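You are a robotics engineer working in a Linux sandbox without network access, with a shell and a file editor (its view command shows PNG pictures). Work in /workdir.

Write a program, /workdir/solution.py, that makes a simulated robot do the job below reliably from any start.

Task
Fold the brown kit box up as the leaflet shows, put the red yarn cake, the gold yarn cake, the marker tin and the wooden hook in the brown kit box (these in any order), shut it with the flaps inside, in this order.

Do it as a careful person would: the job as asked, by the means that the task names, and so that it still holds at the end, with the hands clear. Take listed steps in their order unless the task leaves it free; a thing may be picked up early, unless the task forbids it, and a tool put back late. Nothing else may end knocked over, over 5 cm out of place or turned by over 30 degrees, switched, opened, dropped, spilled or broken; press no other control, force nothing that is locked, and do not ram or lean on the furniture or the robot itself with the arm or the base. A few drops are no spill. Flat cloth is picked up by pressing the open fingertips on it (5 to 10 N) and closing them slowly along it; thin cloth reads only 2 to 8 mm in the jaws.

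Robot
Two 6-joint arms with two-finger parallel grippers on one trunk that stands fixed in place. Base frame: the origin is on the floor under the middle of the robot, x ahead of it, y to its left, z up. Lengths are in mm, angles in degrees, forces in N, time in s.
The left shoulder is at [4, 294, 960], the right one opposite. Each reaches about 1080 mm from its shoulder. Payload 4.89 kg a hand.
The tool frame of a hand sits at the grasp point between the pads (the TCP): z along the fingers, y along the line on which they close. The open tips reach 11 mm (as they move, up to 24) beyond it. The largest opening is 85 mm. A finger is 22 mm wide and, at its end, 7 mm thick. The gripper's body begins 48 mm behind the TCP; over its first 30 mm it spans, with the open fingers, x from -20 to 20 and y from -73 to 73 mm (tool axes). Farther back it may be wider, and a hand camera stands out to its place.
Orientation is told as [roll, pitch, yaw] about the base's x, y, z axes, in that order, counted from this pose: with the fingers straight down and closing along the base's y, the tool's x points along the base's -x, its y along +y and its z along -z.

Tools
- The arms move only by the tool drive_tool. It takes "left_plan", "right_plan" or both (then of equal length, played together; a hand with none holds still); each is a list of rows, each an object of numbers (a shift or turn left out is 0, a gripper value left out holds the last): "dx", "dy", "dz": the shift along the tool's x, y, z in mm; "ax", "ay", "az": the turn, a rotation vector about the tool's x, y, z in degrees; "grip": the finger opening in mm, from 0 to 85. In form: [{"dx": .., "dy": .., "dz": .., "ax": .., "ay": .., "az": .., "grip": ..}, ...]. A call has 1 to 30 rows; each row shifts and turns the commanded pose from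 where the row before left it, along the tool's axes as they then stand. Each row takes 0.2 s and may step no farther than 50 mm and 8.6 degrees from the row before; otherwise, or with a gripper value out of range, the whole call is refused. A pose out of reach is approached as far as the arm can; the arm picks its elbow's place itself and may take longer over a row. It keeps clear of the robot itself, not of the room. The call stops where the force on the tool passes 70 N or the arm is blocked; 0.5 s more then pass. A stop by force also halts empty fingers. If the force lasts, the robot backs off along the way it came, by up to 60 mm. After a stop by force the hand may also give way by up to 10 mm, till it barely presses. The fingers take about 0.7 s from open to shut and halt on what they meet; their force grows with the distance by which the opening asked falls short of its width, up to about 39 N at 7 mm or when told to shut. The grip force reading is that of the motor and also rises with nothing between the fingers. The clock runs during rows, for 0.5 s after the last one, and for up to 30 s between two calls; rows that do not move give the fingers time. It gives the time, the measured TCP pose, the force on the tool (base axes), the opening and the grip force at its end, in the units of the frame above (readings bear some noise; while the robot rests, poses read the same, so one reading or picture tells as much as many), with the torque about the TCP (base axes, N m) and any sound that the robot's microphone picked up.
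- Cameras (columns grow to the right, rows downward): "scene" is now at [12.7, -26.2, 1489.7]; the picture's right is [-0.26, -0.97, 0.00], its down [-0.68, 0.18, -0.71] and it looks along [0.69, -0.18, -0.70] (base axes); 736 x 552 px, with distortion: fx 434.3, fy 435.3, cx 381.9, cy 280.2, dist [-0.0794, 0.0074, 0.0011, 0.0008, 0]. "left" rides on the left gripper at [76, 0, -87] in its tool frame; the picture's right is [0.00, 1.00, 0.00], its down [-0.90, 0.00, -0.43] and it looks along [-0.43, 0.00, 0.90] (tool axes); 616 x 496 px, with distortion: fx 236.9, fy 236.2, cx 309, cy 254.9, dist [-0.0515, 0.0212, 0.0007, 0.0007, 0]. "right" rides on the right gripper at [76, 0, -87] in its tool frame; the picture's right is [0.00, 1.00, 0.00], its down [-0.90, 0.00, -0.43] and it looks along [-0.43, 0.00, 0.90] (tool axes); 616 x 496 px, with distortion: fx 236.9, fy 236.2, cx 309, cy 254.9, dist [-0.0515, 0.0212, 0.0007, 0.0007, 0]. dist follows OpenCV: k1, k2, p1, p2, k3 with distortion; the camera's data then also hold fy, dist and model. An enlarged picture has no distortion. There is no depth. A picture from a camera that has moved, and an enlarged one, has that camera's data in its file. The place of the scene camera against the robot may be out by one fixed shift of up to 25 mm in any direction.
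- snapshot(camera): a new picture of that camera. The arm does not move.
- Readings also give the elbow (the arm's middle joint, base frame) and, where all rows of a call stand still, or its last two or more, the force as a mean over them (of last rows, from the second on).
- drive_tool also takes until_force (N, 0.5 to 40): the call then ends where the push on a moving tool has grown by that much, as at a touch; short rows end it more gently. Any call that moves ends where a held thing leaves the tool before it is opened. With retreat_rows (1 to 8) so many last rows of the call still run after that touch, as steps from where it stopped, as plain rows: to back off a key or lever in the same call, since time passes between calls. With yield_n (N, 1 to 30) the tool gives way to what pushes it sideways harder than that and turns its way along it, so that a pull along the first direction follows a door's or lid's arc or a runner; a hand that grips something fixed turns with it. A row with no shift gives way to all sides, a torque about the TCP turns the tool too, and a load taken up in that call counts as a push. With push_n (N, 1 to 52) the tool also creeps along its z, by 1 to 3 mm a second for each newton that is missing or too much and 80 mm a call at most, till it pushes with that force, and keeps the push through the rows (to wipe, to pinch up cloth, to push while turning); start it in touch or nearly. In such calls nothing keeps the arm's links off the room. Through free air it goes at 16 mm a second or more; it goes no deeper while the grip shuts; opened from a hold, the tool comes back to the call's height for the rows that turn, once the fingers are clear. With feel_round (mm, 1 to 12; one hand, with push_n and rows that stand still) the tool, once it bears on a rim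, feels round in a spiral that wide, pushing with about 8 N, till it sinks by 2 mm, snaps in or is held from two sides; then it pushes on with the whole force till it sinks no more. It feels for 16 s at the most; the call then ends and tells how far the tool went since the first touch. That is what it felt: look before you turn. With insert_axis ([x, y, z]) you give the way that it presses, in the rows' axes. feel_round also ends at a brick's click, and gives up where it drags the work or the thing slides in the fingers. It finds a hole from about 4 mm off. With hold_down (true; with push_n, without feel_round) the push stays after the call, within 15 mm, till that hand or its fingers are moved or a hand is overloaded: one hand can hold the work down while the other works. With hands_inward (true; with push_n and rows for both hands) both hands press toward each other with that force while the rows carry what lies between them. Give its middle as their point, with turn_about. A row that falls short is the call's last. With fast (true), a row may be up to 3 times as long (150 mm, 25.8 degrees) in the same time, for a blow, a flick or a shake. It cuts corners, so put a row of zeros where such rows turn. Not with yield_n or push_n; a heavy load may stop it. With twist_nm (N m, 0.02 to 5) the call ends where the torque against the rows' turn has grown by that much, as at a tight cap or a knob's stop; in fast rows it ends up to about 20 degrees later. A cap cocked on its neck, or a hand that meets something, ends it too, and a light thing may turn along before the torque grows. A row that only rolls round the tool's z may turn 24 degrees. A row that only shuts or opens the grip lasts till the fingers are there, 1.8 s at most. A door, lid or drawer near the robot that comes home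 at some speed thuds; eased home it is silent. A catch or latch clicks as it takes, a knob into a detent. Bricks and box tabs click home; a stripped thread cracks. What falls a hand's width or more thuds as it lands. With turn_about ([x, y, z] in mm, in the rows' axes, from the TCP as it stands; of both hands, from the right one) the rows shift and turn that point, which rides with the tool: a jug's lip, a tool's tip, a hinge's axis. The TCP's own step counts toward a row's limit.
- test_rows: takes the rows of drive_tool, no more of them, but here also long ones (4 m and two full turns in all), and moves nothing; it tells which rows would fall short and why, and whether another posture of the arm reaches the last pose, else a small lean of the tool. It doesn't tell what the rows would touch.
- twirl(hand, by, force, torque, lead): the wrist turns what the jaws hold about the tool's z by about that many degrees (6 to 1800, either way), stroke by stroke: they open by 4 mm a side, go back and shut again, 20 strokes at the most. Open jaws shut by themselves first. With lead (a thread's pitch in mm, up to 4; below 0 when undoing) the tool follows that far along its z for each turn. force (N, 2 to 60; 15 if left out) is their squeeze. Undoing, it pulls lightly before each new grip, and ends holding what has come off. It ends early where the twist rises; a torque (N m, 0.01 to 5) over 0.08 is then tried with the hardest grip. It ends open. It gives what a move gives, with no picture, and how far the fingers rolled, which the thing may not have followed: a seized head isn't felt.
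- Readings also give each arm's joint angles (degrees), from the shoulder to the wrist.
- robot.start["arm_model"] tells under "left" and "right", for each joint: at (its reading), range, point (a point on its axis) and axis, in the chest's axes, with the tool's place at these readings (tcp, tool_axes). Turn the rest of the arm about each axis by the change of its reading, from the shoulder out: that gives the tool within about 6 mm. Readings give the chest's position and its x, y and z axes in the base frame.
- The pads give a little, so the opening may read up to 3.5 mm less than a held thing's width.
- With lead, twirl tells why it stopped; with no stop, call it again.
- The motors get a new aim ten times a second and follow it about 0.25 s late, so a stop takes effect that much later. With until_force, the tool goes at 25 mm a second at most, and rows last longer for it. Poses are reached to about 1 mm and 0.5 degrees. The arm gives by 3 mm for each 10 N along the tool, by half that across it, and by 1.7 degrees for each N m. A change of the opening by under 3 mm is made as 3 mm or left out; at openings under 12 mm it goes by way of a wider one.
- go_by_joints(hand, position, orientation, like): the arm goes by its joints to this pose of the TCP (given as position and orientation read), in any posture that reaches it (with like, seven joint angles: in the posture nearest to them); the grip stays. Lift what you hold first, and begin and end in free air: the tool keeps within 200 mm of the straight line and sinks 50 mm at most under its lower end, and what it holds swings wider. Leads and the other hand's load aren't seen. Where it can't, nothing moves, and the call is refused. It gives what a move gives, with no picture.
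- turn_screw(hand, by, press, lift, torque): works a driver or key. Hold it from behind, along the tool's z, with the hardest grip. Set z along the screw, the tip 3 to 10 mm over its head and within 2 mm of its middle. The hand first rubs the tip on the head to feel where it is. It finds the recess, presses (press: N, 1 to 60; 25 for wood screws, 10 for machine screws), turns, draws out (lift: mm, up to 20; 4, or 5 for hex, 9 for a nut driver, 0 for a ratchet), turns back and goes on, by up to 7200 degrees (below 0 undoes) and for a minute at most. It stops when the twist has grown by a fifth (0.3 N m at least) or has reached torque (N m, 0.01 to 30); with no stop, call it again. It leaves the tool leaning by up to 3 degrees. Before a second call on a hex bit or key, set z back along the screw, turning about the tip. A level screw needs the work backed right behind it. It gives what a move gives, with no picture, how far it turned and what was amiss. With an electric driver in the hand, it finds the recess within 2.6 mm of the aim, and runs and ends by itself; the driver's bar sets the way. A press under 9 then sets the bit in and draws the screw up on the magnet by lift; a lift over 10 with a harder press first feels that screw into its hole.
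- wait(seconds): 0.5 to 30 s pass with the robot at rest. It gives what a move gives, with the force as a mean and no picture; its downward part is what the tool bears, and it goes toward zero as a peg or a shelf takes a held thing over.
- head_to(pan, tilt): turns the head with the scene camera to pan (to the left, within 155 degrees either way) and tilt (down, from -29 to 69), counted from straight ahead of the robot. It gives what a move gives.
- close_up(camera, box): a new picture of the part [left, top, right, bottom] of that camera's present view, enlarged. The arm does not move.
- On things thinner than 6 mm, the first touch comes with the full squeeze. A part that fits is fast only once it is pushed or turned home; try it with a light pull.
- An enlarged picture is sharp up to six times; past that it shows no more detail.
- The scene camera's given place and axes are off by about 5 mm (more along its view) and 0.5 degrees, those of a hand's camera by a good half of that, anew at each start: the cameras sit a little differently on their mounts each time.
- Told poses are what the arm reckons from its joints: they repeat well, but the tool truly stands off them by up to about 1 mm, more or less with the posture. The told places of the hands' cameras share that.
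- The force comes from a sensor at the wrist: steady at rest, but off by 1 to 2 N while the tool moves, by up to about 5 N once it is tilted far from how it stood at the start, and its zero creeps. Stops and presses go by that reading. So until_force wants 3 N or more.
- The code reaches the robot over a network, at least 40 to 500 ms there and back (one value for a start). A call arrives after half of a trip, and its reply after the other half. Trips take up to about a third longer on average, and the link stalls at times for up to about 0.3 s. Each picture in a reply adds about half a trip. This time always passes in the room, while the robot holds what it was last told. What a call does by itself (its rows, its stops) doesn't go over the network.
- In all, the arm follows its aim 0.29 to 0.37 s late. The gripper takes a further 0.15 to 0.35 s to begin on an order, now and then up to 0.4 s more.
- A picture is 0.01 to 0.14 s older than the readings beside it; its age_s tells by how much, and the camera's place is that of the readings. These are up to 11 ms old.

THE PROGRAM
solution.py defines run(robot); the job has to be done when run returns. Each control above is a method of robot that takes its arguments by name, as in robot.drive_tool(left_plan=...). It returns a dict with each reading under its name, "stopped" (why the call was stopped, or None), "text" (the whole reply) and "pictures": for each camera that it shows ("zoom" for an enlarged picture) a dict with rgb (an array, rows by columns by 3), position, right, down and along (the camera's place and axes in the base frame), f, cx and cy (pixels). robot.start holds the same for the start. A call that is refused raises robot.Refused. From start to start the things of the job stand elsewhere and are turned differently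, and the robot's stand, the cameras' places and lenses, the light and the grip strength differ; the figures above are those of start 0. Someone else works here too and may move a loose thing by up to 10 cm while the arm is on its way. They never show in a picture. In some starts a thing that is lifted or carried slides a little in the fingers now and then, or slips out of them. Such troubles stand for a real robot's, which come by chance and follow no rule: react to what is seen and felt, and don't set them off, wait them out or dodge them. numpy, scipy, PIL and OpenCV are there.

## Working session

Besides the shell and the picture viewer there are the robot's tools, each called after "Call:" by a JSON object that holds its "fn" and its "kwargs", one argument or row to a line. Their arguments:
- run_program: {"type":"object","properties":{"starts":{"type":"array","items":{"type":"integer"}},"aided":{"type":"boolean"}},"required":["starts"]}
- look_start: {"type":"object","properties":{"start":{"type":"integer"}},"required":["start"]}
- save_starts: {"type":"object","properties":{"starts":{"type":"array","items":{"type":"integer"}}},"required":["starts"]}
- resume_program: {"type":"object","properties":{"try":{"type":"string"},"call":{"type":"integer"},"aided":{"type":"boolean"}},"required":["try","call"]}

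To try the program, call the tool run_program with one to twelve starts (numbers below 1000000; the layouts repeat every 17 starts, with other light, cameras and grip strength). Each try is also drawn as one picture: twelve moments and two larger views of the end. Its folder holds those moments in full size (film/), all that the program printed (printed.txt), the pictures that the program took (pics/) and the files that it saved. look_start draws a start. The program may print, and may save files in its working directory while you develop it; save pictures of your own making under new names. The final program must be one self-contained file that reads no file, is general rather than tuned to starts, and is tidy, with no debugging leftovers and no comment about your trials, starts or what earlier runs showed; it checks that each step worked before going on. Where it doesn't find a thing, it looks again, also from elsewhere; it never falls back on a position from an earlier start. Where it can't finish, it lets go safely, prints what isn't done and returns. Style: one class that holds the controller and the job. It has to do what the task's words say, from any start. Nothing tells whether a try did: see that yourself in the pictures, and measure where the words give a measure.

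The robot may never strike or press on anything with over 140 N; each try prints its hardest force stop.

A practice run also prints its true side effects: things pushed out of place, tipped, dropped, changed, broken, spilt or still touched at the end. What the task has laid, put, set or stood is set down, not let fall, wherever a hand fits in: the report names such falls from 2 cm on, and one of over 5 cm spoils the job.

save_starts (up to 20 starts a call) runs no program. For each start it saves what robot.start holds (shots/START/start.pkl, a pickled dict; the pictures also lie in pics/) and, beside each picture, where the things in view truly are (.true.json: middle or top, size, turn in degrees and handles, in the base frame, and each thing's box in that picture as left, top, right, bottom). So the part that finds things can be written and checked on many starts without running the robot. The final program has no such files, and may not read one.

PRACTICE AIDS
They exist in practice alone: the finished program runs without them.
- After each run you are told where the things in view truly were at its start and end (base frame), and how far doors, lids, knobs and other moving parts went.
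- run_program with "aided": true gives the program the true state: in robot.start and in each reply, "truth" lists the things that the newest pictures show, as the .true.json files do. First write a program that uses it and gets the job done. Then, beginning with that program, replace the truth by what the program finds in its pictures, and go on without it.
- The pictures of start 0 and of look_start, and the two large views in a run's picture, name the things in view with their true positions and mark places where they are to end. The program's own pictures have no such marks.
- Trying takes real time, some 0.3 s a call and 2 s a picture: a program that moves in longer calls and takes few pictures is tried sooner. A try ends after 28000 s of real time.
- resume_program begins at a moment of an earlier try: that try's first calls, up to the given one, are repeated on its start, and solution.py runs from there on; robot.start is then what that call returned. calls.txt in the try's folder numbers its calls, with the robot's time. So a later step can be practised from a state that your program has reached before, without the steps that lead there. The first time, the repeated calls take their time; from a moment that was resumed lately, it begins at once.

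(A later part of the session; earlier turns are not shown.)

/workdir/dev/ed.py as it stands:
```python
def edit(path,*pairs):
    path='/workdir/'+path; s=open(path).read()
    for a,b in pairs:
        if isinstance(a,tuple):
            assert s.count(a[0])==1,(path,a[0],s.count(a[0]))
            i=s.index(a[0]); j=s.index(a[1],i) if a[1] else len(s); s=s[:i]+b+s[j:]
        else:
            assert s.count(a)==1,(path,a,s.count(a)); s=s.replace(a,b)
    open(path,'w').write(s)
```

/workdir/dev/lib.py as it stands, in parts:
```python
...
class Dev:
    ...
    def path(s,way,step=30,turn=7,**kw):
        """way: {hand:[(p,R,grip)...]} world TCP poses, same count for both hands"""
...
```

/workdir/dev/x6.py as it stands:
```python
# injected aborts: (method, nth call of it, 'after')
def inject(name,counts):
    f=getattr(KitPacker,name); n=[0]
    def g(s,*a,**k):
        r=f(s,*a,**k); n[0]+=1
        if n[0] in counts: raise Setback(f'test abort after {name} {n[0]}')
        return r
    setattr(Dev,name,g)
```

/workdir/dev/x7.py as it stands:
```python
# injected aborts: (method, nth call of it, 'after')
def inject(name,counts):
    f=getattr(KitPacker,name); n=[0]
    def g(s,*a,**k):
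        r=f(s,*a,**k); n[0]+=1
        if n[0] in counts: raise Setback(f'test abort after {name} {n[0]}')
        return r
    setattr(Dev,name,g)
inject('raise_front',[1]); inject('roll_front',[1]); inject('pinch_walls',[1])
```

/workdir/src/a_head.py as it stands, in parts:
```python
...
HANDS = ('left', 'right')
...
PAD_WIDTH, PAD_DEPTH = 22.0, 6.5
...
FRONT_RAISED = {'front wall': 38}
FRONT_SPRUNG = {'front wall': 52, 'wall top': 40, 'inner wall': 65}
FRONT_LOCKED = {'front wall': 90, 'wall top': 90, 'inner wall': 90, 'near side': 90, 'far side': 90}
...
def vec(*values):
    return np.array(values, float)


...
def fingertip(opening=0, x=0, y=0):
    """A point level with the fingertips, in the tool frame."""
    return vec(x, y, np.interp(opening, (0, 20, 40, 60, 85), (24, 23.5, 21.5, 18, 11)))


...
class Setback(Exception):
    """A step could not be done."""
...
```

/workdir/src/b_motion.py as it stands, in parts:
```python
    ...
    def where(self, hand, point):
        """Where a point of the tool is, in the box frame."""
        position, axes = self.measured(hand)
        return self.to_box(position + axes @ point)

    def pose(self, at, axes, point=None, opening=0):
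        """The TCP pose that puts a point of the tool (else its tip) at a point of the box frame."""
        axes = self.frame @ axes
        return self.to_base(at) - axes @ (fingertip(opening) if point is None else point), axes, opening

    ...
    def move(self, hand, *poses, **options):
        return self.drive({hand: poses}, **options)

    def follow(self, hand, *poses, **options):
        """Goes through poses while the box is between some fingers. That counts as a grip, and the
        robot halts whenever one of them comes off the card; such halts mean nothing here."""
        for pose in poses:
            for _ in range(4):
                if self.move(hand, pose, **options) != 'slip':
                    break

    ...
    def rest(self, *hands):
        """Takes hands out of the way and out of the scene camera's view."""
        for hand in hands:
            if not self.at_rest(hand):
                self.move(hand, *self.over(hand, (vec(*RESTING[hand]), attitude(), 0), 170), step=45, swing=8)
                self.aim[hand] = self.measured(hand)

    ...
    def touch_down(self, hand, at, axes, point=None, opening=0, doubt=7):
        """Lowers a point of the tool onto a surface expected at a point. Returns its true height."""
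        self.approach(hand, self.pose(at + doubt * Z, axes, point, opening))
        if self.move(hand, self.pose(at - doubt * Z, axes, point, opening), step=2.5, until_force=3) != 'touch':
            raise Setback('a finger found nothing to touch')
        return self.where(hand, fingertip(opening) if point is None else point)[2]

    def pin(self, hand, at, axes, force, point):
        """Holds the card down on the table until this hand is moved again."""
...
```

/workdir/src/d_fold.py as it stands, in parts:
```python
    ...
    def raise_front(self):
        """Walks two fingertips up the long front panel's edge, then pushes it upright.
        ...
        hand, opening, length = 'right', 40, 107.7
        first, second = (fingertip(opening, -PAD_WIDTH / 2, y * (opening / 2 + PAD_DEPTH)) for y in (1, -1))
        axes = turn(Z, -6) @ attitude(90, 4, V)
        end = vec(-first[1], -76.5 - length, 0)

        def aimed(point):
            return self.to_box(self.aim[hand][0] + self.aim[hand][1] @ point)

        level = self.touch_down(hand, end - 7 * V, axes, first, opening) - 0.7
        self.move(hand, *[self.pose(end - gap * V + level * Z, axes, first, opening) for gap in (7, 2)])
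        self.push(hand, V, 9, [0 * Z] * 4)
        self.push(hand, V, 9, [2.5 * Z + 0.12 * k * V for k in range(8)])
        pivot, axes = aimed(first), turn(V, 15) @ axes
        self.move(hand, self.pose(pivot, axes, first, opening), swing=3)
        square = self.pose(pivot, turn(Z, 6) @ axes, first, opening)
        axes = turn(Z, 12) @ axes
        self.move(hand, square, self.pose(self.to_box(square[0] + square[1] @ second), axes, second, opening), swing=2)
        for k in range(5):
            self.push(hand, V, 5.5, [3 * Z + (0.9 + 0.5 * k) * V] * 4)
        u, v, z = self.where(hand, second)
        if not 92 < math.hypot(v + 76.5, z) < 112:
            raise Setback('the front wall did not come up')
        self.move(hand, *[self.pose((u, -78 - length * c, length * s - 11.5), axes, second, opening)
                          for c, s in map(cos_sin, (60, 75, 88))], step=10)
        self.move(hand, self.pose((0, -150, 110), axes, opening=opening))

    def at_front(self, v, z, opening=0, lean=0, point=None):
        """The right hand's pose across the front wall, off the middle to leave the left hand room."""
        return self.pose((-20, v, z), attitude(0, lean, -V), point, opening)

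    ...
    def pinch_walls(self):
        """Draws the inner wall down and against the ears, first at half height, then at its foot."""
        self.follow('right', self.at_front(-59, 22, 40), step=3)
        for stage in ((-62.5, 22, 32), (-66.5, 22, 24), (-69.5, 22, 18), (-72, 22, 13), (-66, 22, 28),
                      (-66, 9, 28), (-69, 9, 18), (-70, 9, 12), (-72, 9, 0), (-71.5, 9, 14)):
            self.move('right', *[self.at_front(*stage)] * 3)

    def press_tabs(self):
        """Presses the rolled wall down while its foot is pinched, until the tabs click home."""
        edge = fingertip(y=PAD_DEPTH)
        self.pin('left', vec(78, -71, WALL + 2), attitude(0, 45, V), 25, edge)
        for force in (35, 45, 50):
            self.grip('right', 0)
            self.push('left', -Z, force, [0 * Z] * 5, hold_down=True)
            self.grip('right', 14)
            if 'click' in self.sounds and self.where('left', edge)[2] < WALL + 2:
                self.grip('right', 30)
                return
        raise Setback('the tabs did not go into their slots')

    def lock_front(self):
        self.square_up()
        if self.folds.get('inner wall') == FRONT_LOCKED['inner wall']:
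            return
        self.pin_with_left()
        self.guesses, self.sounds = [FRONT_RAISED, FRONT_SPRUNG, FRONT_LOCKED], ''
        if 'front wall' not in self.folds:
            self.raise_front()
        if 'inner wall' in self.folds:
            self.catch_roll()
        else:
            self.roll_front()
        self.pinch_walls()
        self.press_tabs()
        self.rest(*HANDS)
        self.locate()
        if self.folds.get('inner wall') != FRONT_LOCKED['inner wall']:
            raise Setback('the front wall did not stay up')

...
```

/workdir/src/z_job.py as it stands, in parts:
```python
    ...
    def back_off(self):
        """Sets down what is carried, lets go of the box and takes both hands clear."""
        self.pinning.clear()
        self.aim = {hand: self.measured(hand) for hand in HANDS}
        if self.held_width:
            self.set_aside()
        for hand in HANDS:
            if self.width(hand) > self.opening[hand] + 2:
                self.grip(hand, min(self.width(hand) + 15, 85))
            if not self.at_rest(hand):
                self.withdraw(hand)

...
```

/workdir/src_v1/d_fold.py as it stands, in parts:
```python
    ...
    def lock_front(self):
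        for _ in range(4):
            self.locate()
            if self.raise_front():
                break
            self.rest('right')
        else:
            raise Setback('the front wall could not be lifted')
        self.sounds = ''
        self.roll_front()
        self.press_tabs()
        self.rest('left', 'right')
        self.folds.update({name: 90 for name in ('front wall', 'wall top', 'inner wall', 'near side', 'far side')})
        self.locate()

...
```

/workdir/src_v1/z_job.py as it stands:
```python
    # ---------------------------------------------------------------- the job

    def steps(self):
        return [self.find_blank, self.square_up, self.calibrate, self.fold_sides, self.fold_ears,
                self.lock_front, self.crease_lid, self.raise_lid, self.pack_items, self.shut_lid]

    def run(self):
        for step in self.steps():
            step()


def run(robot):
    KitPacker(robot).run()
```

```bash
cd /workdir; ./brief | grep -v "^[0-9]* \(push<\|rest<\|withdraw<\)[^=]*$"
```

```text
runs/067_start22
== lock_front call 182 t=366 LS=82 LF=93 LB=92 RS=81 RF=91 RB=90
 FIT 0.78 place[668.9 157.5 -0.1] moved[0.8 0.4 0.1] err[-0.1 -0.5 -0.1]
189 raise_front<g R[-1.6 -199.9 1.6] F[-1. -1.6 2.2] g40
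191 push<raise_front R[-1.4 -194. 20.2] F[-1.1 -7.6 0.5] g40 IW=4 WT=5 FW=6
192 raise_front<g R[-2.1 -194.1 13.9] F[-0.4 -7.9 0.6] g40
193 raise_front<g R[0.9 -194.5 14.2] F[-1.4 -10.6 1.7] g40
194 push<raise_front R[0.7 -192.4 25.3] F[0.8 -4. 0.1] g40 WT=6 FW=10
195 push<raise_front R[0.6 -188.2 37.9] F[0.1 -3.3 -1.] g40 IW=8 WT=9 FW=15
196 push<raise_front R[0.5 -182.6 49.8] F[-1.5 -2.2 -0.3] g40 FW=21
197 push<raise_front R[0.3 -175.9 62.1] F[-0.2 -2.6 -1.6] g40 FW=27
198 push<raise_front R[0. -168.6 74.1] F[-2.1 -2.9 -0.1] g40 FW=33
199 raise_front<g R[-0.6 -96.8 104.6] F[-0.2 -2. 0.3] g40 FW=80
200 raise_front<g R[-0.3 -150.4 110.] F[-0.9 -0.2 0.3] g40 IW=1 WT=1 FW=36
SETBACK test abort after raise_front 1
 FIT 0.93 place[667.8 158.1 -0.1] moved[-1.1 0.6 0.] err[-1.2 -0.9 -0.1]
 FOLDS {'front wall': 38}
 FIT 0.76 place[667.9 158.1 -0.2] moved[0.1 -0. -0.1] err[-1.1 -0.9 -0.2]
215 roll_front<g R[-19.7 -91.1 89.6] F[-0.2 -1.2 -0.5] IW=4 WT=5 FW=85
216 roll_front<g R[-19.4 -39.1 65.2] F[-1.6 -1.7 6.8] IW=15 WT=58 FW=92 LF=105 RF=105
217 roll_front<g R[-19.7 -45.8 63.1] F[-0.1 -0.3 4.5] g14 WT=62 RS=83
218 roll_front<g R[-19.5 -52.4 63.6] F[0. -0.3 4.4] g27 IW=14
219 roll_front<g R[-19.6 -58.6 63.2] F[-0.7 -1. 2.8] g40 IW=12 WT=65 LS=84
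220 roll_front<g R[-19.5 -56.7 59.5] F[-1.7 1.5 8.8] g41 IW=19 WT=63
SETBACK test abort after roll_front 1
221 withdraw<back_off L[-2.9 34.9 20.9] F[0.1 -0.7 -0.5] IW=21
222 rest<withdraw L[-268.5 319.4 228.5] F[0.3 0. 0.] WT=68 LS=85 RS=85
223 withdraw<back_off R[-19. -58.2 83.4] F[-0.4 0.1 0.5] g40 IW=12 WT=48 FW=75 LF=93 RF=91 LS=82 RS=81
 FIT 0.94 place[668.3 200.7 -0.4] moved[-1.7 -4.3 -0.3] err[-0.7 -0.3 0.6]
 FOLDS {'front wall': 52, 'inner wall': 65}
239 slide_blank<square_up L[2.5 194.2 2.7] F[0.3 9.4 20.] R[-0.9 -15.3 2.6] F[-0.4 2.6 6.8] FW=50
240 slide_blank<square_up L[-0.3 190.5 42.3] F[-0.6 0. -0.3] R[-0.1 -15.6 50.3] F[-1.3 0.6 0.4]
 FIT 0.85 place[671.3 160.6 -0.] moved[2.8 5.8 -0.] err[-0.7 -0.4 -0.]
252 slide_blank<square_up L[4.2 193.5 2.6] F[5.6 7.6 20.] R[0.7 -14.7 2.5] F[0.6 -0.2 5.6]
253 slide_blank<square_up L[0.1 189.9 42.3] F[-0.2 0.3 -0.3] R[-0.5 -14.9 49.8] F[-0.5 0. 0.2]
 FIT 0.78 place[668.7 153.2 -0.] moved[0.2 -1.6 -0.] err[-0.3 -0.8 -0.]
 FIT 0.65 place[668.8 152.5 -0.4] moved[0.1 -0.7 -0.4] err[-1.2 -1.5 -0.4]
266 catch_roll<lock_front R[-19.5 -59.7 42.1] F[0.4 -1.8 -0.2] g40 WT=34 FW=86
267 pinch_walls<g R[-18.4 -59.8 31.2] F[-0.7 -3.3 15.6] g43 WT=38 IW=9 FW=85
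268 pinch_walls<g R[-18.4 -63.4 32.6] F[2.5 -4.1 19.3] g42 WT=30 IW=12 FW=88
269 pinch_walls<g R[-18.6 -67. 32.2] F[0.1 -3.5 17.3] g42 WT=32 IW=14 FW=84
270 pinch_walls<g R[-18.5 -70.4 31.7] F[0.8 -2.8 14.] g42 WT=35 FW=80
271 pinch_walls<g R[-18.4 -73.1 31.] F[-1. -4.4 13.3] g42 WT=38 IW=16 FW=76
272 pinch_walls<g R[-18.4 -66.9 32.2] F[-1.2 -4.4 17.4] g42 WT=31 FW=84
273 pinch_walls<g R[-18.4 -66.9 32.1] F[-5.4 -6.3 41.2] g42
274 pinch_walls<g R[-18.2 -70.3 31.7] F[-5.6 -8.4 41.] g42 WT=35 FW=80
275 pinch_walls<g R[-18. -71.1 31.1] F[-5.5 -8.6 40.2] g42 WT=37 FW=78
276 pinch_walls<g R[-18.2 -74.2 30.3] F[-6.5 -10.6 37.2] g42 WT=40 FW=75
277 pinch_walls<g R[-17.4 -71.2 33.2] F[-4.4 -5.2 45.9] g29 WT=23 IW=6 FW=84
SETBACK test abort after pinch_walls 1
280 grip<back_off R[-17.1 -69.8 34.6] F[-0.7 0.4 0.7] g44 WT=32 FW=54
281 withdraw<back_off R[-19.5 -71.8 40.9] F[-1. 0.2 -0.3] g44 FW=51
 FIT 0.78 place[670.2 171. -0.8] moved[-4.8 1. -0.4] err[-0.8 0. 0.2]
 FOLDS {'front wall': 52, 'inner wall': 65}
298 slide_blank<square_up L[4.9 192.6 2.9] F[6.2 8.1 19.9] R[0.9 -15.2 2.5] F[0.9 -0.7 6.5]
299 slide_blank<square_up L[0.1 188.9 43.] F[-0.5 -0.1 0.4] R[0.5 -15.4 50.2] F[-0.9 -0.1 0.1]
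 FIT 0.74 place[669.4 154. -0.2] moved[0.9 -0.8 -0.2] err[-0.6 0. -0.2]
 FIT 0.54 place[669.6 153.8 -0.4] moved[0.2 -0.2 -0.2] err[-0.4 -0.2 -0.4]
312 catch_roll<lock_front R[-19.3 -59.1 41.5] F[0.7 -2.1 -0.3] g40 WT=29 FW=88
313 pinch_walls<g R[-19.3 -58.8 29.7] F[-2.9 -2.3 15.2] g41 WT=31
314 pinch_walls<g R[-19.7 -62.1 30.6] F[-3.3 -2.7 17.4] g36 WT=26 IW=8
315 pinch_walls<g R[-19.5 -67. 32.7] F[-3.7 -5.3 23.3] g29 WT=18 FW=89
316 pinch_walls<g R[-19.2 -68.7 33.1] F[-2.9 -3.5 24.1] g27
317 pinch_walls<g R[-19.3 -70.2 33.2] F[-1.4 0.1 23.3] g27 IW=6 FW=86
318 pinch_walls<g R[-18.9 -66. 31.] F[-3.7 -4. 20.] g32 WT=26 FW=85
319 pinch_walls<g R[-18.9 -65.3 30.7] F[-8.4 -5.1 44.1] g32
320 pinch_walls<g R[-18.9 -68.4 32.4] F[-7.8 -7.1 48.7] g26 WT=15 IW=8 FW=89
321 pinch_walls<g R[-18.8 -68.5 32.6] F[-6.4 -5.5 48.] g26
322 pinch_walls<g R[-18.7 -69.9 32.7] F[-5.8 -2.3 46.6] g26 FW=87
323 pinch_walls<g R[-18.3 -69.7 33.8] F[-7.5 -4. 47.6] g24 WT=17 IW=4
328 push<pin L[74.5 -78.2 50.8] F[-9.5 1.3 21.2] WT=24 FW=78 RF=90 RS=91
329 grip<press_tabs R[-11.6 -73.9 34.2] F[0.7 0.9 8.5] g22
330 push<press_tabs L[74.5 -78.2 50.4] F[-12.3 -0.8 35.5] WT=12 IW=4 FW=80
331 grip<press_tabs R[-10.9 -78.3 34.4] F[-0.1 -1.3 0.3] g14 WT=24 IW=6 FW=74
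332 grip<press_tabs R[-10.3 -77.8 35.5] F[2.6 -1.3 0.1] g6 WT=14 IW=2 FW=80
334 grip<press_tabs R[-10.1 -78.7 35.1] F[-0.7 -1.1 -0.9] g14 WT=24 IW=6 FW=74
335 grip<press_tabs R[-9.4 -77.5 36.] F[0. -1. 2.7] g5 WT=13 IW=2 FW=80
337 grip<press_tabs R[-10. -78. 35.1] F[-0.3 -1.7 -1.2] g14 WT=23 IW=6 FW=74
SETBACK the tabs did not go into their slots
338 withdraw<back_off L[75.3 -78.3 57.] F[0. -0.9 0.] WT=27 FW=55 RF=88 RS=82
339 rest<withdraw L[-273.2 317.2 226.9] F[-0.3 0.1 0.6] WT=29 FW=53
 FIT 0.78 place[688.4 177.9 -5.4] moved[-1.6 -7.1 -1.] err[0.4 -0.1 0.6]
 FOLDS {'front wall': 38, 'inner wall': 65}
356 slide_blank<square_up L[5.6 190.2 3.] F[8.3 0.3 19.2] R[0.5 -16.2 2.9] F[0.5 -1. 7.6] FW=47
357 slide_blank<square_up L[0.1 190. 43.3] F[-0.5 -0.2 0.2] R[-0.9 -15.7 50.1] F[-1. 0.8 0.2]
 FIT 0.77 place[666.5 155.5 -1.2] moved[-2. 0.7 -1.2] err[-0.5 -0.5 -0.2]
 FIT 0.54 place[666.9 155.6 -1.3] moved[0.4 0.1 -0.1] err[-0.1 -0.4 -0.3]
370 catch_roll<lock_front R[-19.7 -58.8 41.6] F[0.2 -2.1 0.3] g40 WT=26 FW=88
371 pinch_walls<g R[-19.3 -58.9 31.2] F[-3.7 -2.2 17.9] g41 WT=27
372 pinch_walls<g R[-19.3 -61.6 31.9] F[-3.6 -2.1 19.8] g34 WT=22
373 pinch_walls<g R[-19.3 -65.8 32.7] F[-2.8 -2.6 22.6] g25 WT=18 RF=90
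374 pinch_walls<g R[-19.3 -68.8 33.2] F[-3.8 -2.9 22.8] g21 WT=15
375 pinch_walls<g R[-19.2 -71.8 34.4] F[-3.3 -4.9 25.2] g17 WT=11
376 pinch_walls<g R[-19.1 -66.2 32.5] F[-3.2 -3.2 22.1] g29 WT=22 FW=86
377 pinch_walls<g R[-18.6 -64.8 31.9] F[-9.8 -4.4 44.6] g30
378 pinch_walls<g R[-18.5 -67.6 32.6] F[-8.1 -5.1 47.9] g22 WT=15 FW=88
379 pinch_walls<g R[-18.7 -70.4 33.5] F[-8.1 -8.2 49.] g18 WT=9 FW=90
380 pinch_walls<g R[-18.6 -70.8 33.6] F[-7.6 -5.6 46.7] g18
381 pinch_walls<g R[-17.9 -69.7 34.4] F[-6.7 -4.4 49.9] g15
SETBACK a finger found nothing to touch
388 grip<back_off R[-17.2 -68.8 26.3] F[-0.7 -0.1 0.5] g35 WT=27 IW=9 FW=50
 FIT 0.76 place[676.7 187.9 -4.7] moved[-3.3 -12.1 0.6] err[-0.3 -0.1 0.3]
 FOLDS {'front wall': 38, 'inner wall': 65}
405 slide_blank<square_up L[6.1 190.1 3.] F[9.1 1.4 19.4] R[0.3 -15.6 2.7] F[-1.1 -0.6 7.9] FW=48
406 slide_blank<square_up L[0.2 189.4 43.2] F[-0.6 -0.2 0.2] R[-0.3 -14.9 50.2] F[-0. -0.3 0.]
 FIT 0.75 place[665.8 157.5 -1.2] moved[-2.7 2.7 -1.2] err[-0.2 -0.5 -0.2]
 FIT 0.54 place[666.2 157.5 -1.3] moved[0.4 0. -0.] err[0.2 -0.5 -0.3]
419 catch_roll<lock_front R[-19.9 -59.3 41.5] F[0. -1. -2.] g40 WT=22 IW=7 FW=88
420 pinch_walls<g R[-19.5 -58. 32.1] F[-3.3 -1.8 20.] g41
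421 pinch_walls<g R[-19.6 -61.1 32.6] F[-3.9 -3.4 21.] g34 WT=18
422 pinch_walls<g R[-19.8 -65.6 33.5] F[-3.9 -3.3 23.9] g25 WT=14
423 pinch_walls<g R[-19.8 -68.5 33.7] F[-4.2 -2.8 24.7] g19 WT=11
424 pinch_walls<g R[-19.8 -70.9 34.] F[-3.1 -2.9 24.6] g15 WT=10
425 pinch_walls<g R[-19.6 -65.3 33.1] F[-4. -3.2 23.8] g29 WT=19
426 pinch_walls<g R[-19.4 -64.2 32.5] F[-8.8 -4. 47.6] g30
427 pinch_walls<g R[-19. -67.1 33.] F[-8.1 -4.6 49.5] g21 WT=11 FW=89
428 pinch_walls<g R[-19.2 -69.4 33.5] F[-10.2 -8.3 51.8] g16 WT=6 FW=91
429 pinch_walls<g R[-18.9 -71.6 34.4] F[-10.1 -9.2 49.5] g12 WT=3 LF=99 RF=98
430 pinch_walls<g R[-18.7 -69.8 34.4] F[-6. -4.8 51.7] g16 WT=8 IW=6 FW=89 LF=93 RF=91
SETBACK a finger found nothing to touch
437 grip<back_off R[-16.1 -68. 26.6] F[0. -0.4 1.7] g34 WT=34 FW=51
438 withdraw<back_off R[-19.8 -70.2 39.4] F[-0.6 0.8 -0.1] g34 WT=25
== end call 439 t=890 LS=82 LF=93 LB=92 RS=82 RF=91 RB=90 IW=8 WT=25 FW=51
```

```bash
cd /workdir; ./pr 63_22 | sed -n '/== lock_front/,/== crease/p' | grep "pinch_walls\|press_tabs" | cut -c1-120; grep -h -A1 "roll_front<lock_front" runs/06[03]*/log.txt | grep pinch_walls | sed 's/.*R\[/R[/' | awk -F'[][]' '{split($2,a," "); printf "%s ",a[3]}'; python3 - <<'EOF'
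import sys; sys.path.insert(0,'dev')
from ed import edit
edit('src/d_fold.py',
("""        self.follow('right', self.at_front(-59, 22, 40), step=3)
""","""        self.follow('right', self.at_front(-59, 22, 40), step=3)
        if self.where('right', fingertip(40))[2] > 28:
            raise Setback('the inner wall did not roll over')
        self.folds.update(FRONT_SPRUNG)
"""),
("""        self.guesses, self.sounds = [FRONT_RAISED, FRONT_SPRUNG, FRONT_LOCKED], ''
        if 'front wall' not in self.folds:
            self.raise_front()
""","""        if 'front wall' not in self.folds:
            self.raise_front()
"""),
("""        self.move(hand, self.pose((0, -150, 110), axes, opening=opening))
""","""        self.move(hand, self.pose((0, -150, 110), axes, opening=opening))
        self.folds.update(FRONT_RAISED)
"""),
("""        level = self.touch_down(hand, end - 7 * V, axes, first, opening) - 0.7
""","""        level = self.touch_down(hand, end - 7 * V, axes, first, opening) - 0.7
        self.guesses = [FRONT_RAISED]
"""),
("""        edge = fingertip(y=PAD_DEPTH)
        self.pin('left', vec(78""","""        edge = fingertip(y=PAD_DEPTH)
        self.guesses = [FRONT_LOCKED]
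        self.pin('left', vec(78"""),
("""        self.pinch_walls()
        self.press_tabs()""","""        self.sounds = ''
        self.pinch_walls()
        self.press_tabs()"""))
edit('src/z_job.py',("""        self.pinning.clear()
""","""        hands = sorted(HANDS, key=lambda hand: hand in self.pinning)
        self.pinning.clear()
"""),("        for hand in HANDS:\n            if self.width","        for hand in hands:\n            if self.width"))
EOF
cat dev/x6.py > dev/x7.py; echo "inject('roll_front',[1]); inject('pinch_walls',[1])" >> dev/x7.py; ./mk 63_22 lock_front --last lock_front --extra x7.py
```

```text
209 pinch_walls<lock_front R[-19.9 -57.7 26.2] F[-0.4 0.7 8.4] g42 WT=99 IW=37 FW=91 LF=93 RF=93 LS=91 RS=91
210 pinch_walls<lock_front R[-19.5 -60.8 23.6] F[-3. 1.5 2.5] g32 STOP stopped in row 3 (right hand): the held thing lef
211 pinch_walls<lock_front R[-19.9 -65.5 22.3] F[-1.1 4.4 1.4] g24 IW=56 LF=91 RF=91
212 pinch_walls<lock_front R[-20.1 -67.4 21.7] F[0.5 7.3 0.] g21 WT=97 IW=62 FW=89 LF=90
213 pinch_walls<lock_front R[-20.3 -68.8 22.1] F[-0.7 8.2 0.3] g19 WT=90 IW=73
214 pinch_walls<lock_front R[-20.2 -66.3 22.2] F[-0.8 2. 2.8] g28 IW=62
215 pinch_walls<lock_front R[-20.4 -66. 8.7] F[-1.2 1.9 1.6] g28 IW=64 WT=95 LS=90
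216 pinch_walls<lock_front R[-20.6 -67. 8.6] F[-0.8 6.4 -0.2] g22 IW=79 WT=85 RS=89
217 pinch_walls<lock_front R[-20.4 -70. 9.1] F[-2.6 1.4 -0.1] g16 IW=98 WT=74 LS=88
218 pinch_walls<lock_front R[-20.2 -73.4 9.] F[-3.6 -2.3 2.3] g9 IW=109 WT=72
219 pinch_walls<lock_front R[-20.5 -71.9 8.5] F[-0.6 0.2 -0.2] g14 IW=101 WT=78
225 grip<press_tabs R[-20.7 -72.4 8.8] F[-0.4 -2.1 0.3] g9 WT=91
226 push<press_tabs L[77.8 -74.6 55.3] F[-0.5 -0.4 33.7]
227 grip<press_tabs R[-20.3 -72.5 9.5] F[-0.7 0.5 0.2] g14 IW=85 WT=94
228 grip<press_tabs R[-19.6 -71.6 10.2] F[-1.2 0.8 0.] g30
26.4 26.7 24. 22.4 24.2 26.1 24.6 22.6 27.6 24.2 26.2 22.8 24. 24.4 063_start22 call 181
```

```bash
cd /workdir; python3 - <<'EOF'
import sys; sys.path.insert(0,'dev')
from ed import edit
edit('src/d_fold.py',
(("        if self.where('right', fingertip(40))[2] > 28:","    def press_tabs"),
"""        for v, z, opening in ((-62.5, 22, 32), (-66.5, 22, 24), (-69.5, 22, 18), (-72, 22, 13), (-66, 22, 28),
                              (-66, 9, 28), (-69, 9, 18), (-70, 9, 12), (-72, 9, 0), (-71.5, 9, 14)):
            self.move('right', *[self.at_front(v, z, opening)] * 3)
            if self.where('right', fingertip(opening))[2] > z + 10:
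                raise Setback('the inner wall did not roll over')
        self.folds.update(FRONT_SPRUNG)

"""))
EOF
for f in runs/0{49,56,60,63}*/log.txt; do grep pinch_walls $f | grep -v SETB | sed 's/.*R\[/R[/' | awk -F'[][]' '{split($2,a," "); if(NR>1&&NR<7&&a[3]>m)m=a[3]; if(NR>7&&a[3]>n)n=a[3]} END{printf "%s/%s ",m,n}'; done; ./mk 63_22 lock_front --last lock_front --extra x7.py
```

```text
23.8/9.6 23.8/9.5 23.2/10.3 23.2/9.6 24.4/8.9 / / / 24.3/9.2 23.5/9.7 24.4/10.3 24.8/9. 23.1/9.9 22.3/9.7 22.7/9.3 24.6/9.5 23./9.6 22.5/9.6 26.9/9.6 22.4/9.6 23.6/9.1 22.6/8.4 23.1/9.4 23.5/8.9 063_start22 call 181
```

Call:
{"fn": "resume_program", "kwargs": {
  "try": "063_start22",
  "call": 181,
  "aided": true
}}

```text
start 22: the program ran to its end; ended at 565 s after 97 calls; force stops 0; side effects: none; picture: runs/068_start22/film.png
truly, at the start (base frame, mm): brown kit box middle [712.0, -63.0, 741.0], turned -29.0 degrees; yarn cake middle [938.0, -337.0, 756.0], turned 137.0 degrees; brown kit box inside top [713.0, -62.0, 743.0], turned -29.0 degrees; yarn cake middle [637.0, -393.0, 756.0], turned 40.0 degrees; marker tin middle [921.0, -228.0, 749.0], turned -149.0 degrees; wooden hook middle [754.0, -343.0, 748.0], turned -19.0 degrees; crown band middle [686.0, -645.0, 774.0], turned -90.0 degrees; brown kit box left back ear middle [655.0, 85.0, 741.0], turned to 0.0 degrees (shut 90.0, open 0.0); brown kit box left side middle [606.0, -3.0, 741.0], turned to 0.0 degrees (shut 90.0, open 0.0); tall spike middle [837.0, -603.0, 780.0], turned 180.0 degrees; brown kit box left front ear middle [556.0, -93.0, 741.0], turned to -0.0 degrees (shut 90.0, open 0.0); brown kit box left lid wing middle [714.0, 168.0, 741.0], turned to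 0.0 degrees (shut 90.0, open 0.0); tall spike middle [837.0, -655.0, 780.0], turned 180.0 degrees; tall spike middle [889.0, -603.0, 780.0], turned 180.0 degrees; brown kit box back wall middle [762.0, 26.0, 741.0], turned to -0.0 degrees (shut 90.0, open 0.0); brown kit box inner wall middle [634.0, -202.0, 741.0], turned to -0.0 degrees (shut 90.0, open 0.0)
truly, at the end (base frame, mm): brown kit box middle [669.0, 161.0, 742.0], turned -1.0 degrees; yarn cake middle [938.0, -337.0, 756.0], turned 137.0 degrees; brown kit box inside top [669.0, 162.0, 743.0], turned -1.0 degrees; yarn cake middle [637.0, -393.0, 756.0], turned 40.0 degrees; marker tin middle [921.0, -228.0, 749.0], turned -149.0 degrees; wooden hook middle [754.0, -343.0, 748.0], turned -19.0 degrees; brown kit box left lid wing middle [560.0, 364.0, 742.0], turned to 0.7 degrees (shut 90.0, open 0.0); brown kit box lid flap middle [672.0, 452.0, 742.0], turned to 0.6 degrees (shut 90.0, open 0.0); brown kit box left back ear middle [601.0, 234.0, 767.0], turned to 91.8 degrees (shut 90.0, open 0.0); brown kit box lid middle [671.0, 360.0, 742.0], turned to -0.1 degrees (shut 90.0, open 0.0); brown kit box left side middle [572.0, 162.0, 767.0], turned to 89.1 degrees (shut 90.0, open 0.0); crown band middle [686.0, -645.0, 774.0], turned -90.0 degrees; brown kit box back wall middle [670.0, 263.0, 742.0], turned to 0.0 degrees (shut 90.0, open 0.0)
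truly, parts that move: brown kit box left back ear turns from 90 (shut) to 0 (open) degrees: 0 at the start, 0 to 91.9 on the way, 91.8 at the end; brown kit box left side turns from 90 (shut) to 0 (open) degrees: 0 at the start, 0 to 90.5 on the way, 89.1 at the end; brown kit box left front ear turns from 90 (shut) to 0 (open) degrees: -0 at the start, -0 to 105.4 on the way, 89.6 at the end; brown kit box left lid wing turns from 90 (shut) to 0 (open) degrees: 0 at the start, 0 to 0.8 on the way, 0.7 at the end; brown kit box back wall turns from 90 (shut) to 0 (open) degrees: -0 at the start, -0.5 to 0.2 on the way, 0 at the end; brown kit box inner wall turns from 90 (shut) to 0 (open) degrees: -0 at the start, -0 to 109.6 on the way, 91.6 at the end; brown kit box right back ear turns from 90 (shut) to 0 (open) degrees: 90.4 at the start, 90.2 to 90.4 on the way, 90.2 at the end; brown kit box right side turns from 90 (shut) to 0 (open) degrees: 81.3 at the start, 81.3 to 90.5 on the way, 89.1 at the end
lock_front setback: test abort after roll_front 1
lock_front setback: test abort after pinch_walls 1
The box is folded, packed and shut.
```

```bash
cd /workdir; ./brief | grep -v "^[0-9]* \(push<\|rest<\|withdraw<\)[^=]*$" | sed -n '/SETBACK/,$p' | head -70
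```

```text
SETBACK test abort after roll_front 1
210 withdraw<back_off R[-20.4 -58.7 83.3] F[-0.2 -0.4 0.9] g40 IW=7 WT=49 FW=90 LF=96 RF=96
211 rest<withdraw R[-337.6 -718.1 240.7] F[-0.5 0.2 0.4] LS=82 RS=81 LF=93 FW=52 RF=91 WT=36
 FIT 0.72 place[667.9 158.1 -0.] moved[-1. 0.7 0.1] err[-0.1 -0.9 -0.]
 FOLDS {'front wall': 38}
 FIT 0.51 place[668.3 158.2 -0.1] moved[0.3 0.1 -0.1] err[-0.7 -0.8 -0.1]
224 roll_front<g R[-19.8 -90.9 89.4] F[-0.9 -0.3 0.4] WT=39 FW=68
225 roll_front<g R[-19. -38.7 64.2] F[-0. 1.7 5.8] IW=16 WT=69 FW=84 LF=95 RF=95 RS=83
226 roll_front<g R[-19.7 -45.6 61.8] F[0.2 1.1 3.4] g14 IW=14 WT=71 FW=86 LF=99 RF=98 LS=84
227 roll_front<g R[-19.5 -52.3 62.2] F[-0.6 1.2 3.8] g27 IW=12 WT=73
228 roll_front<g R[-19.3 -58.9 62.5] F[-2.9 1.1 2.8] g40
229 roll_front<g R[-19.3 -58.1 55.8] F[-2.6 2. 4.8] g40 IW=16 WT=78 LS=87 RS=87
230 pinch_walls<g R[-19.2 -57.9 24.] F[-0.6 0.3 5.6] g41 IW=36 WT=98 FW=91 LF=93 RF=93 LS=90 RS=90
231 pinch_walls<g R[-19.3 -61.1 22.] F[-0. 3.8 0.8] g32 IW=44
232 pinch_walls<g R[-19.8 -65.1 22.5] F[-2.7 2.3 1.8] g24 STOP stopped in row 3 (right hand): the held thing left the tool; the co
233 pinch_walls<g R[-19.5 -67.9 22.4] F[0.6 6.5 0.2] g20 IW=63 FW=89
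234 pinch_walls<g R[-19.9 -68.5 22.7] F[-2.2 8.5 1.3] g19 WT=92 IW=70
235 pinch_walls<g R[-19.5 -65.7 22.7] F[-0.4 1.6 2.3] g28 IW=59
236 pinch_walls<g R[-20.4 -65.6 9.4] F[-1.3 1.6 2.5] g28 IW=62 WT=96
237 pinch_walls<g R[-20.2 -67.4 8.9] F[-0.2 5.9 -0.3] g21 IW=81 WT=84
238 pinch_walls<g R[-20.4 -69.8 9.2] F[-4.5 1.1 2.7] g16 IW=98 WT=74 LS=89 RS=89
239 pinch_walls<g R[-20.1 -72.9 9.4] F[-4.2 -2.1 1.6] g9 IW=110 WT=71
240 pinch_walls<g R[-19.8 -71.4 8.6] F[-0.5 1. 0.] g14 IW=103 WT=76
SETBACK test abort after pinch_walls 1
242 rest<withdraw R[-336.8 -720.9 233.8] F[-0.5 -0.3 0.5] IW=102 WT=77
 FIT 0.63 place[667.4 158.6 -0.1] moved[-0.9 0.4 0.] err[-0.6 -0.4 -0.1]
 FIT 0.41 place[667.4 158.4 -0.3] moved[-0. -0.2 -0.2] err[-0.6 -0.6 -0.3]
255 catch_roll<lock_front R[-20.3 -58.3 42.5] F[-0.9 -0.1 0.8] g40
256 pinch_walls<g R[-19.7 -58.9 21.9] F[-0.6 0.8 0.8] g40
257 pinch_walls<g R[-20.2 -61.8 22.] F[-0.7 0.5 0.7] g32
258 pinch_walls<g R[-20. -65.7 21.7] F[-1.5 0.4 -0.2] g24
259 pinch_walls<g R[-20. -68.8 21.9] F[-0.7 1.1 0.2] g18
260 pinch_walls<g R[-20.1 -71.2 21.9] F[-1.1 0.5 -0.2] g13
261 pinch_walls<g R[-19.9 -65.6 22.1] F[-1.3 0.2 0.1] g28 WT=79 IW=100
262 pinch_walls<g R[-20.2 -65.8 8.8] F[-1.4 -0.3 0.6] g28
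263 pinch_walls<g R[-19.5 -68.5 8.9] F[-0.9 0.2 0.4] g18
264 pinch_walls<g R[-19.9 -70.8 9.2] F[0. -3.3 -0.4] g12
265 pinch_walls<g R[-20. -72.5 9.2] F[-3.8 -4. 2.9] g9
266 pinch_walls<g R[-20.2 -70.7 8.6] F[-0.9 0.4 0.] g14
271 push<pin L[78.1 -75.8 56.1] F[1.4 -0.8 24.4] HEARD click, click IW=97 WT=82
272 grip<press_tabs R[-20.4 -71.6 8.5] F[3.8 -0.8 -0.9] g9 WT=84
274 grip<press_tabs R[-20.3 -70.1 8.5] F[-1. 0.4 0.3] g14 IW=93 WT=86
275 grip<press_tabs R[-19.9 -70.3 9.2] F[-0.8 0.1 0.] g30
 FIT 0.98 place[668.2 160. -0.5] moved[0.8 1.6 -0.3] err[-0.8 -1. 0.5]
 FOLDS {'front wall': 90, 'inner wall': 90}
== end call 278 t=565 LS=89 LF=90 LB=92 RS=89 RF=90 RB=90 IW=93 WT=86 FW=89
```

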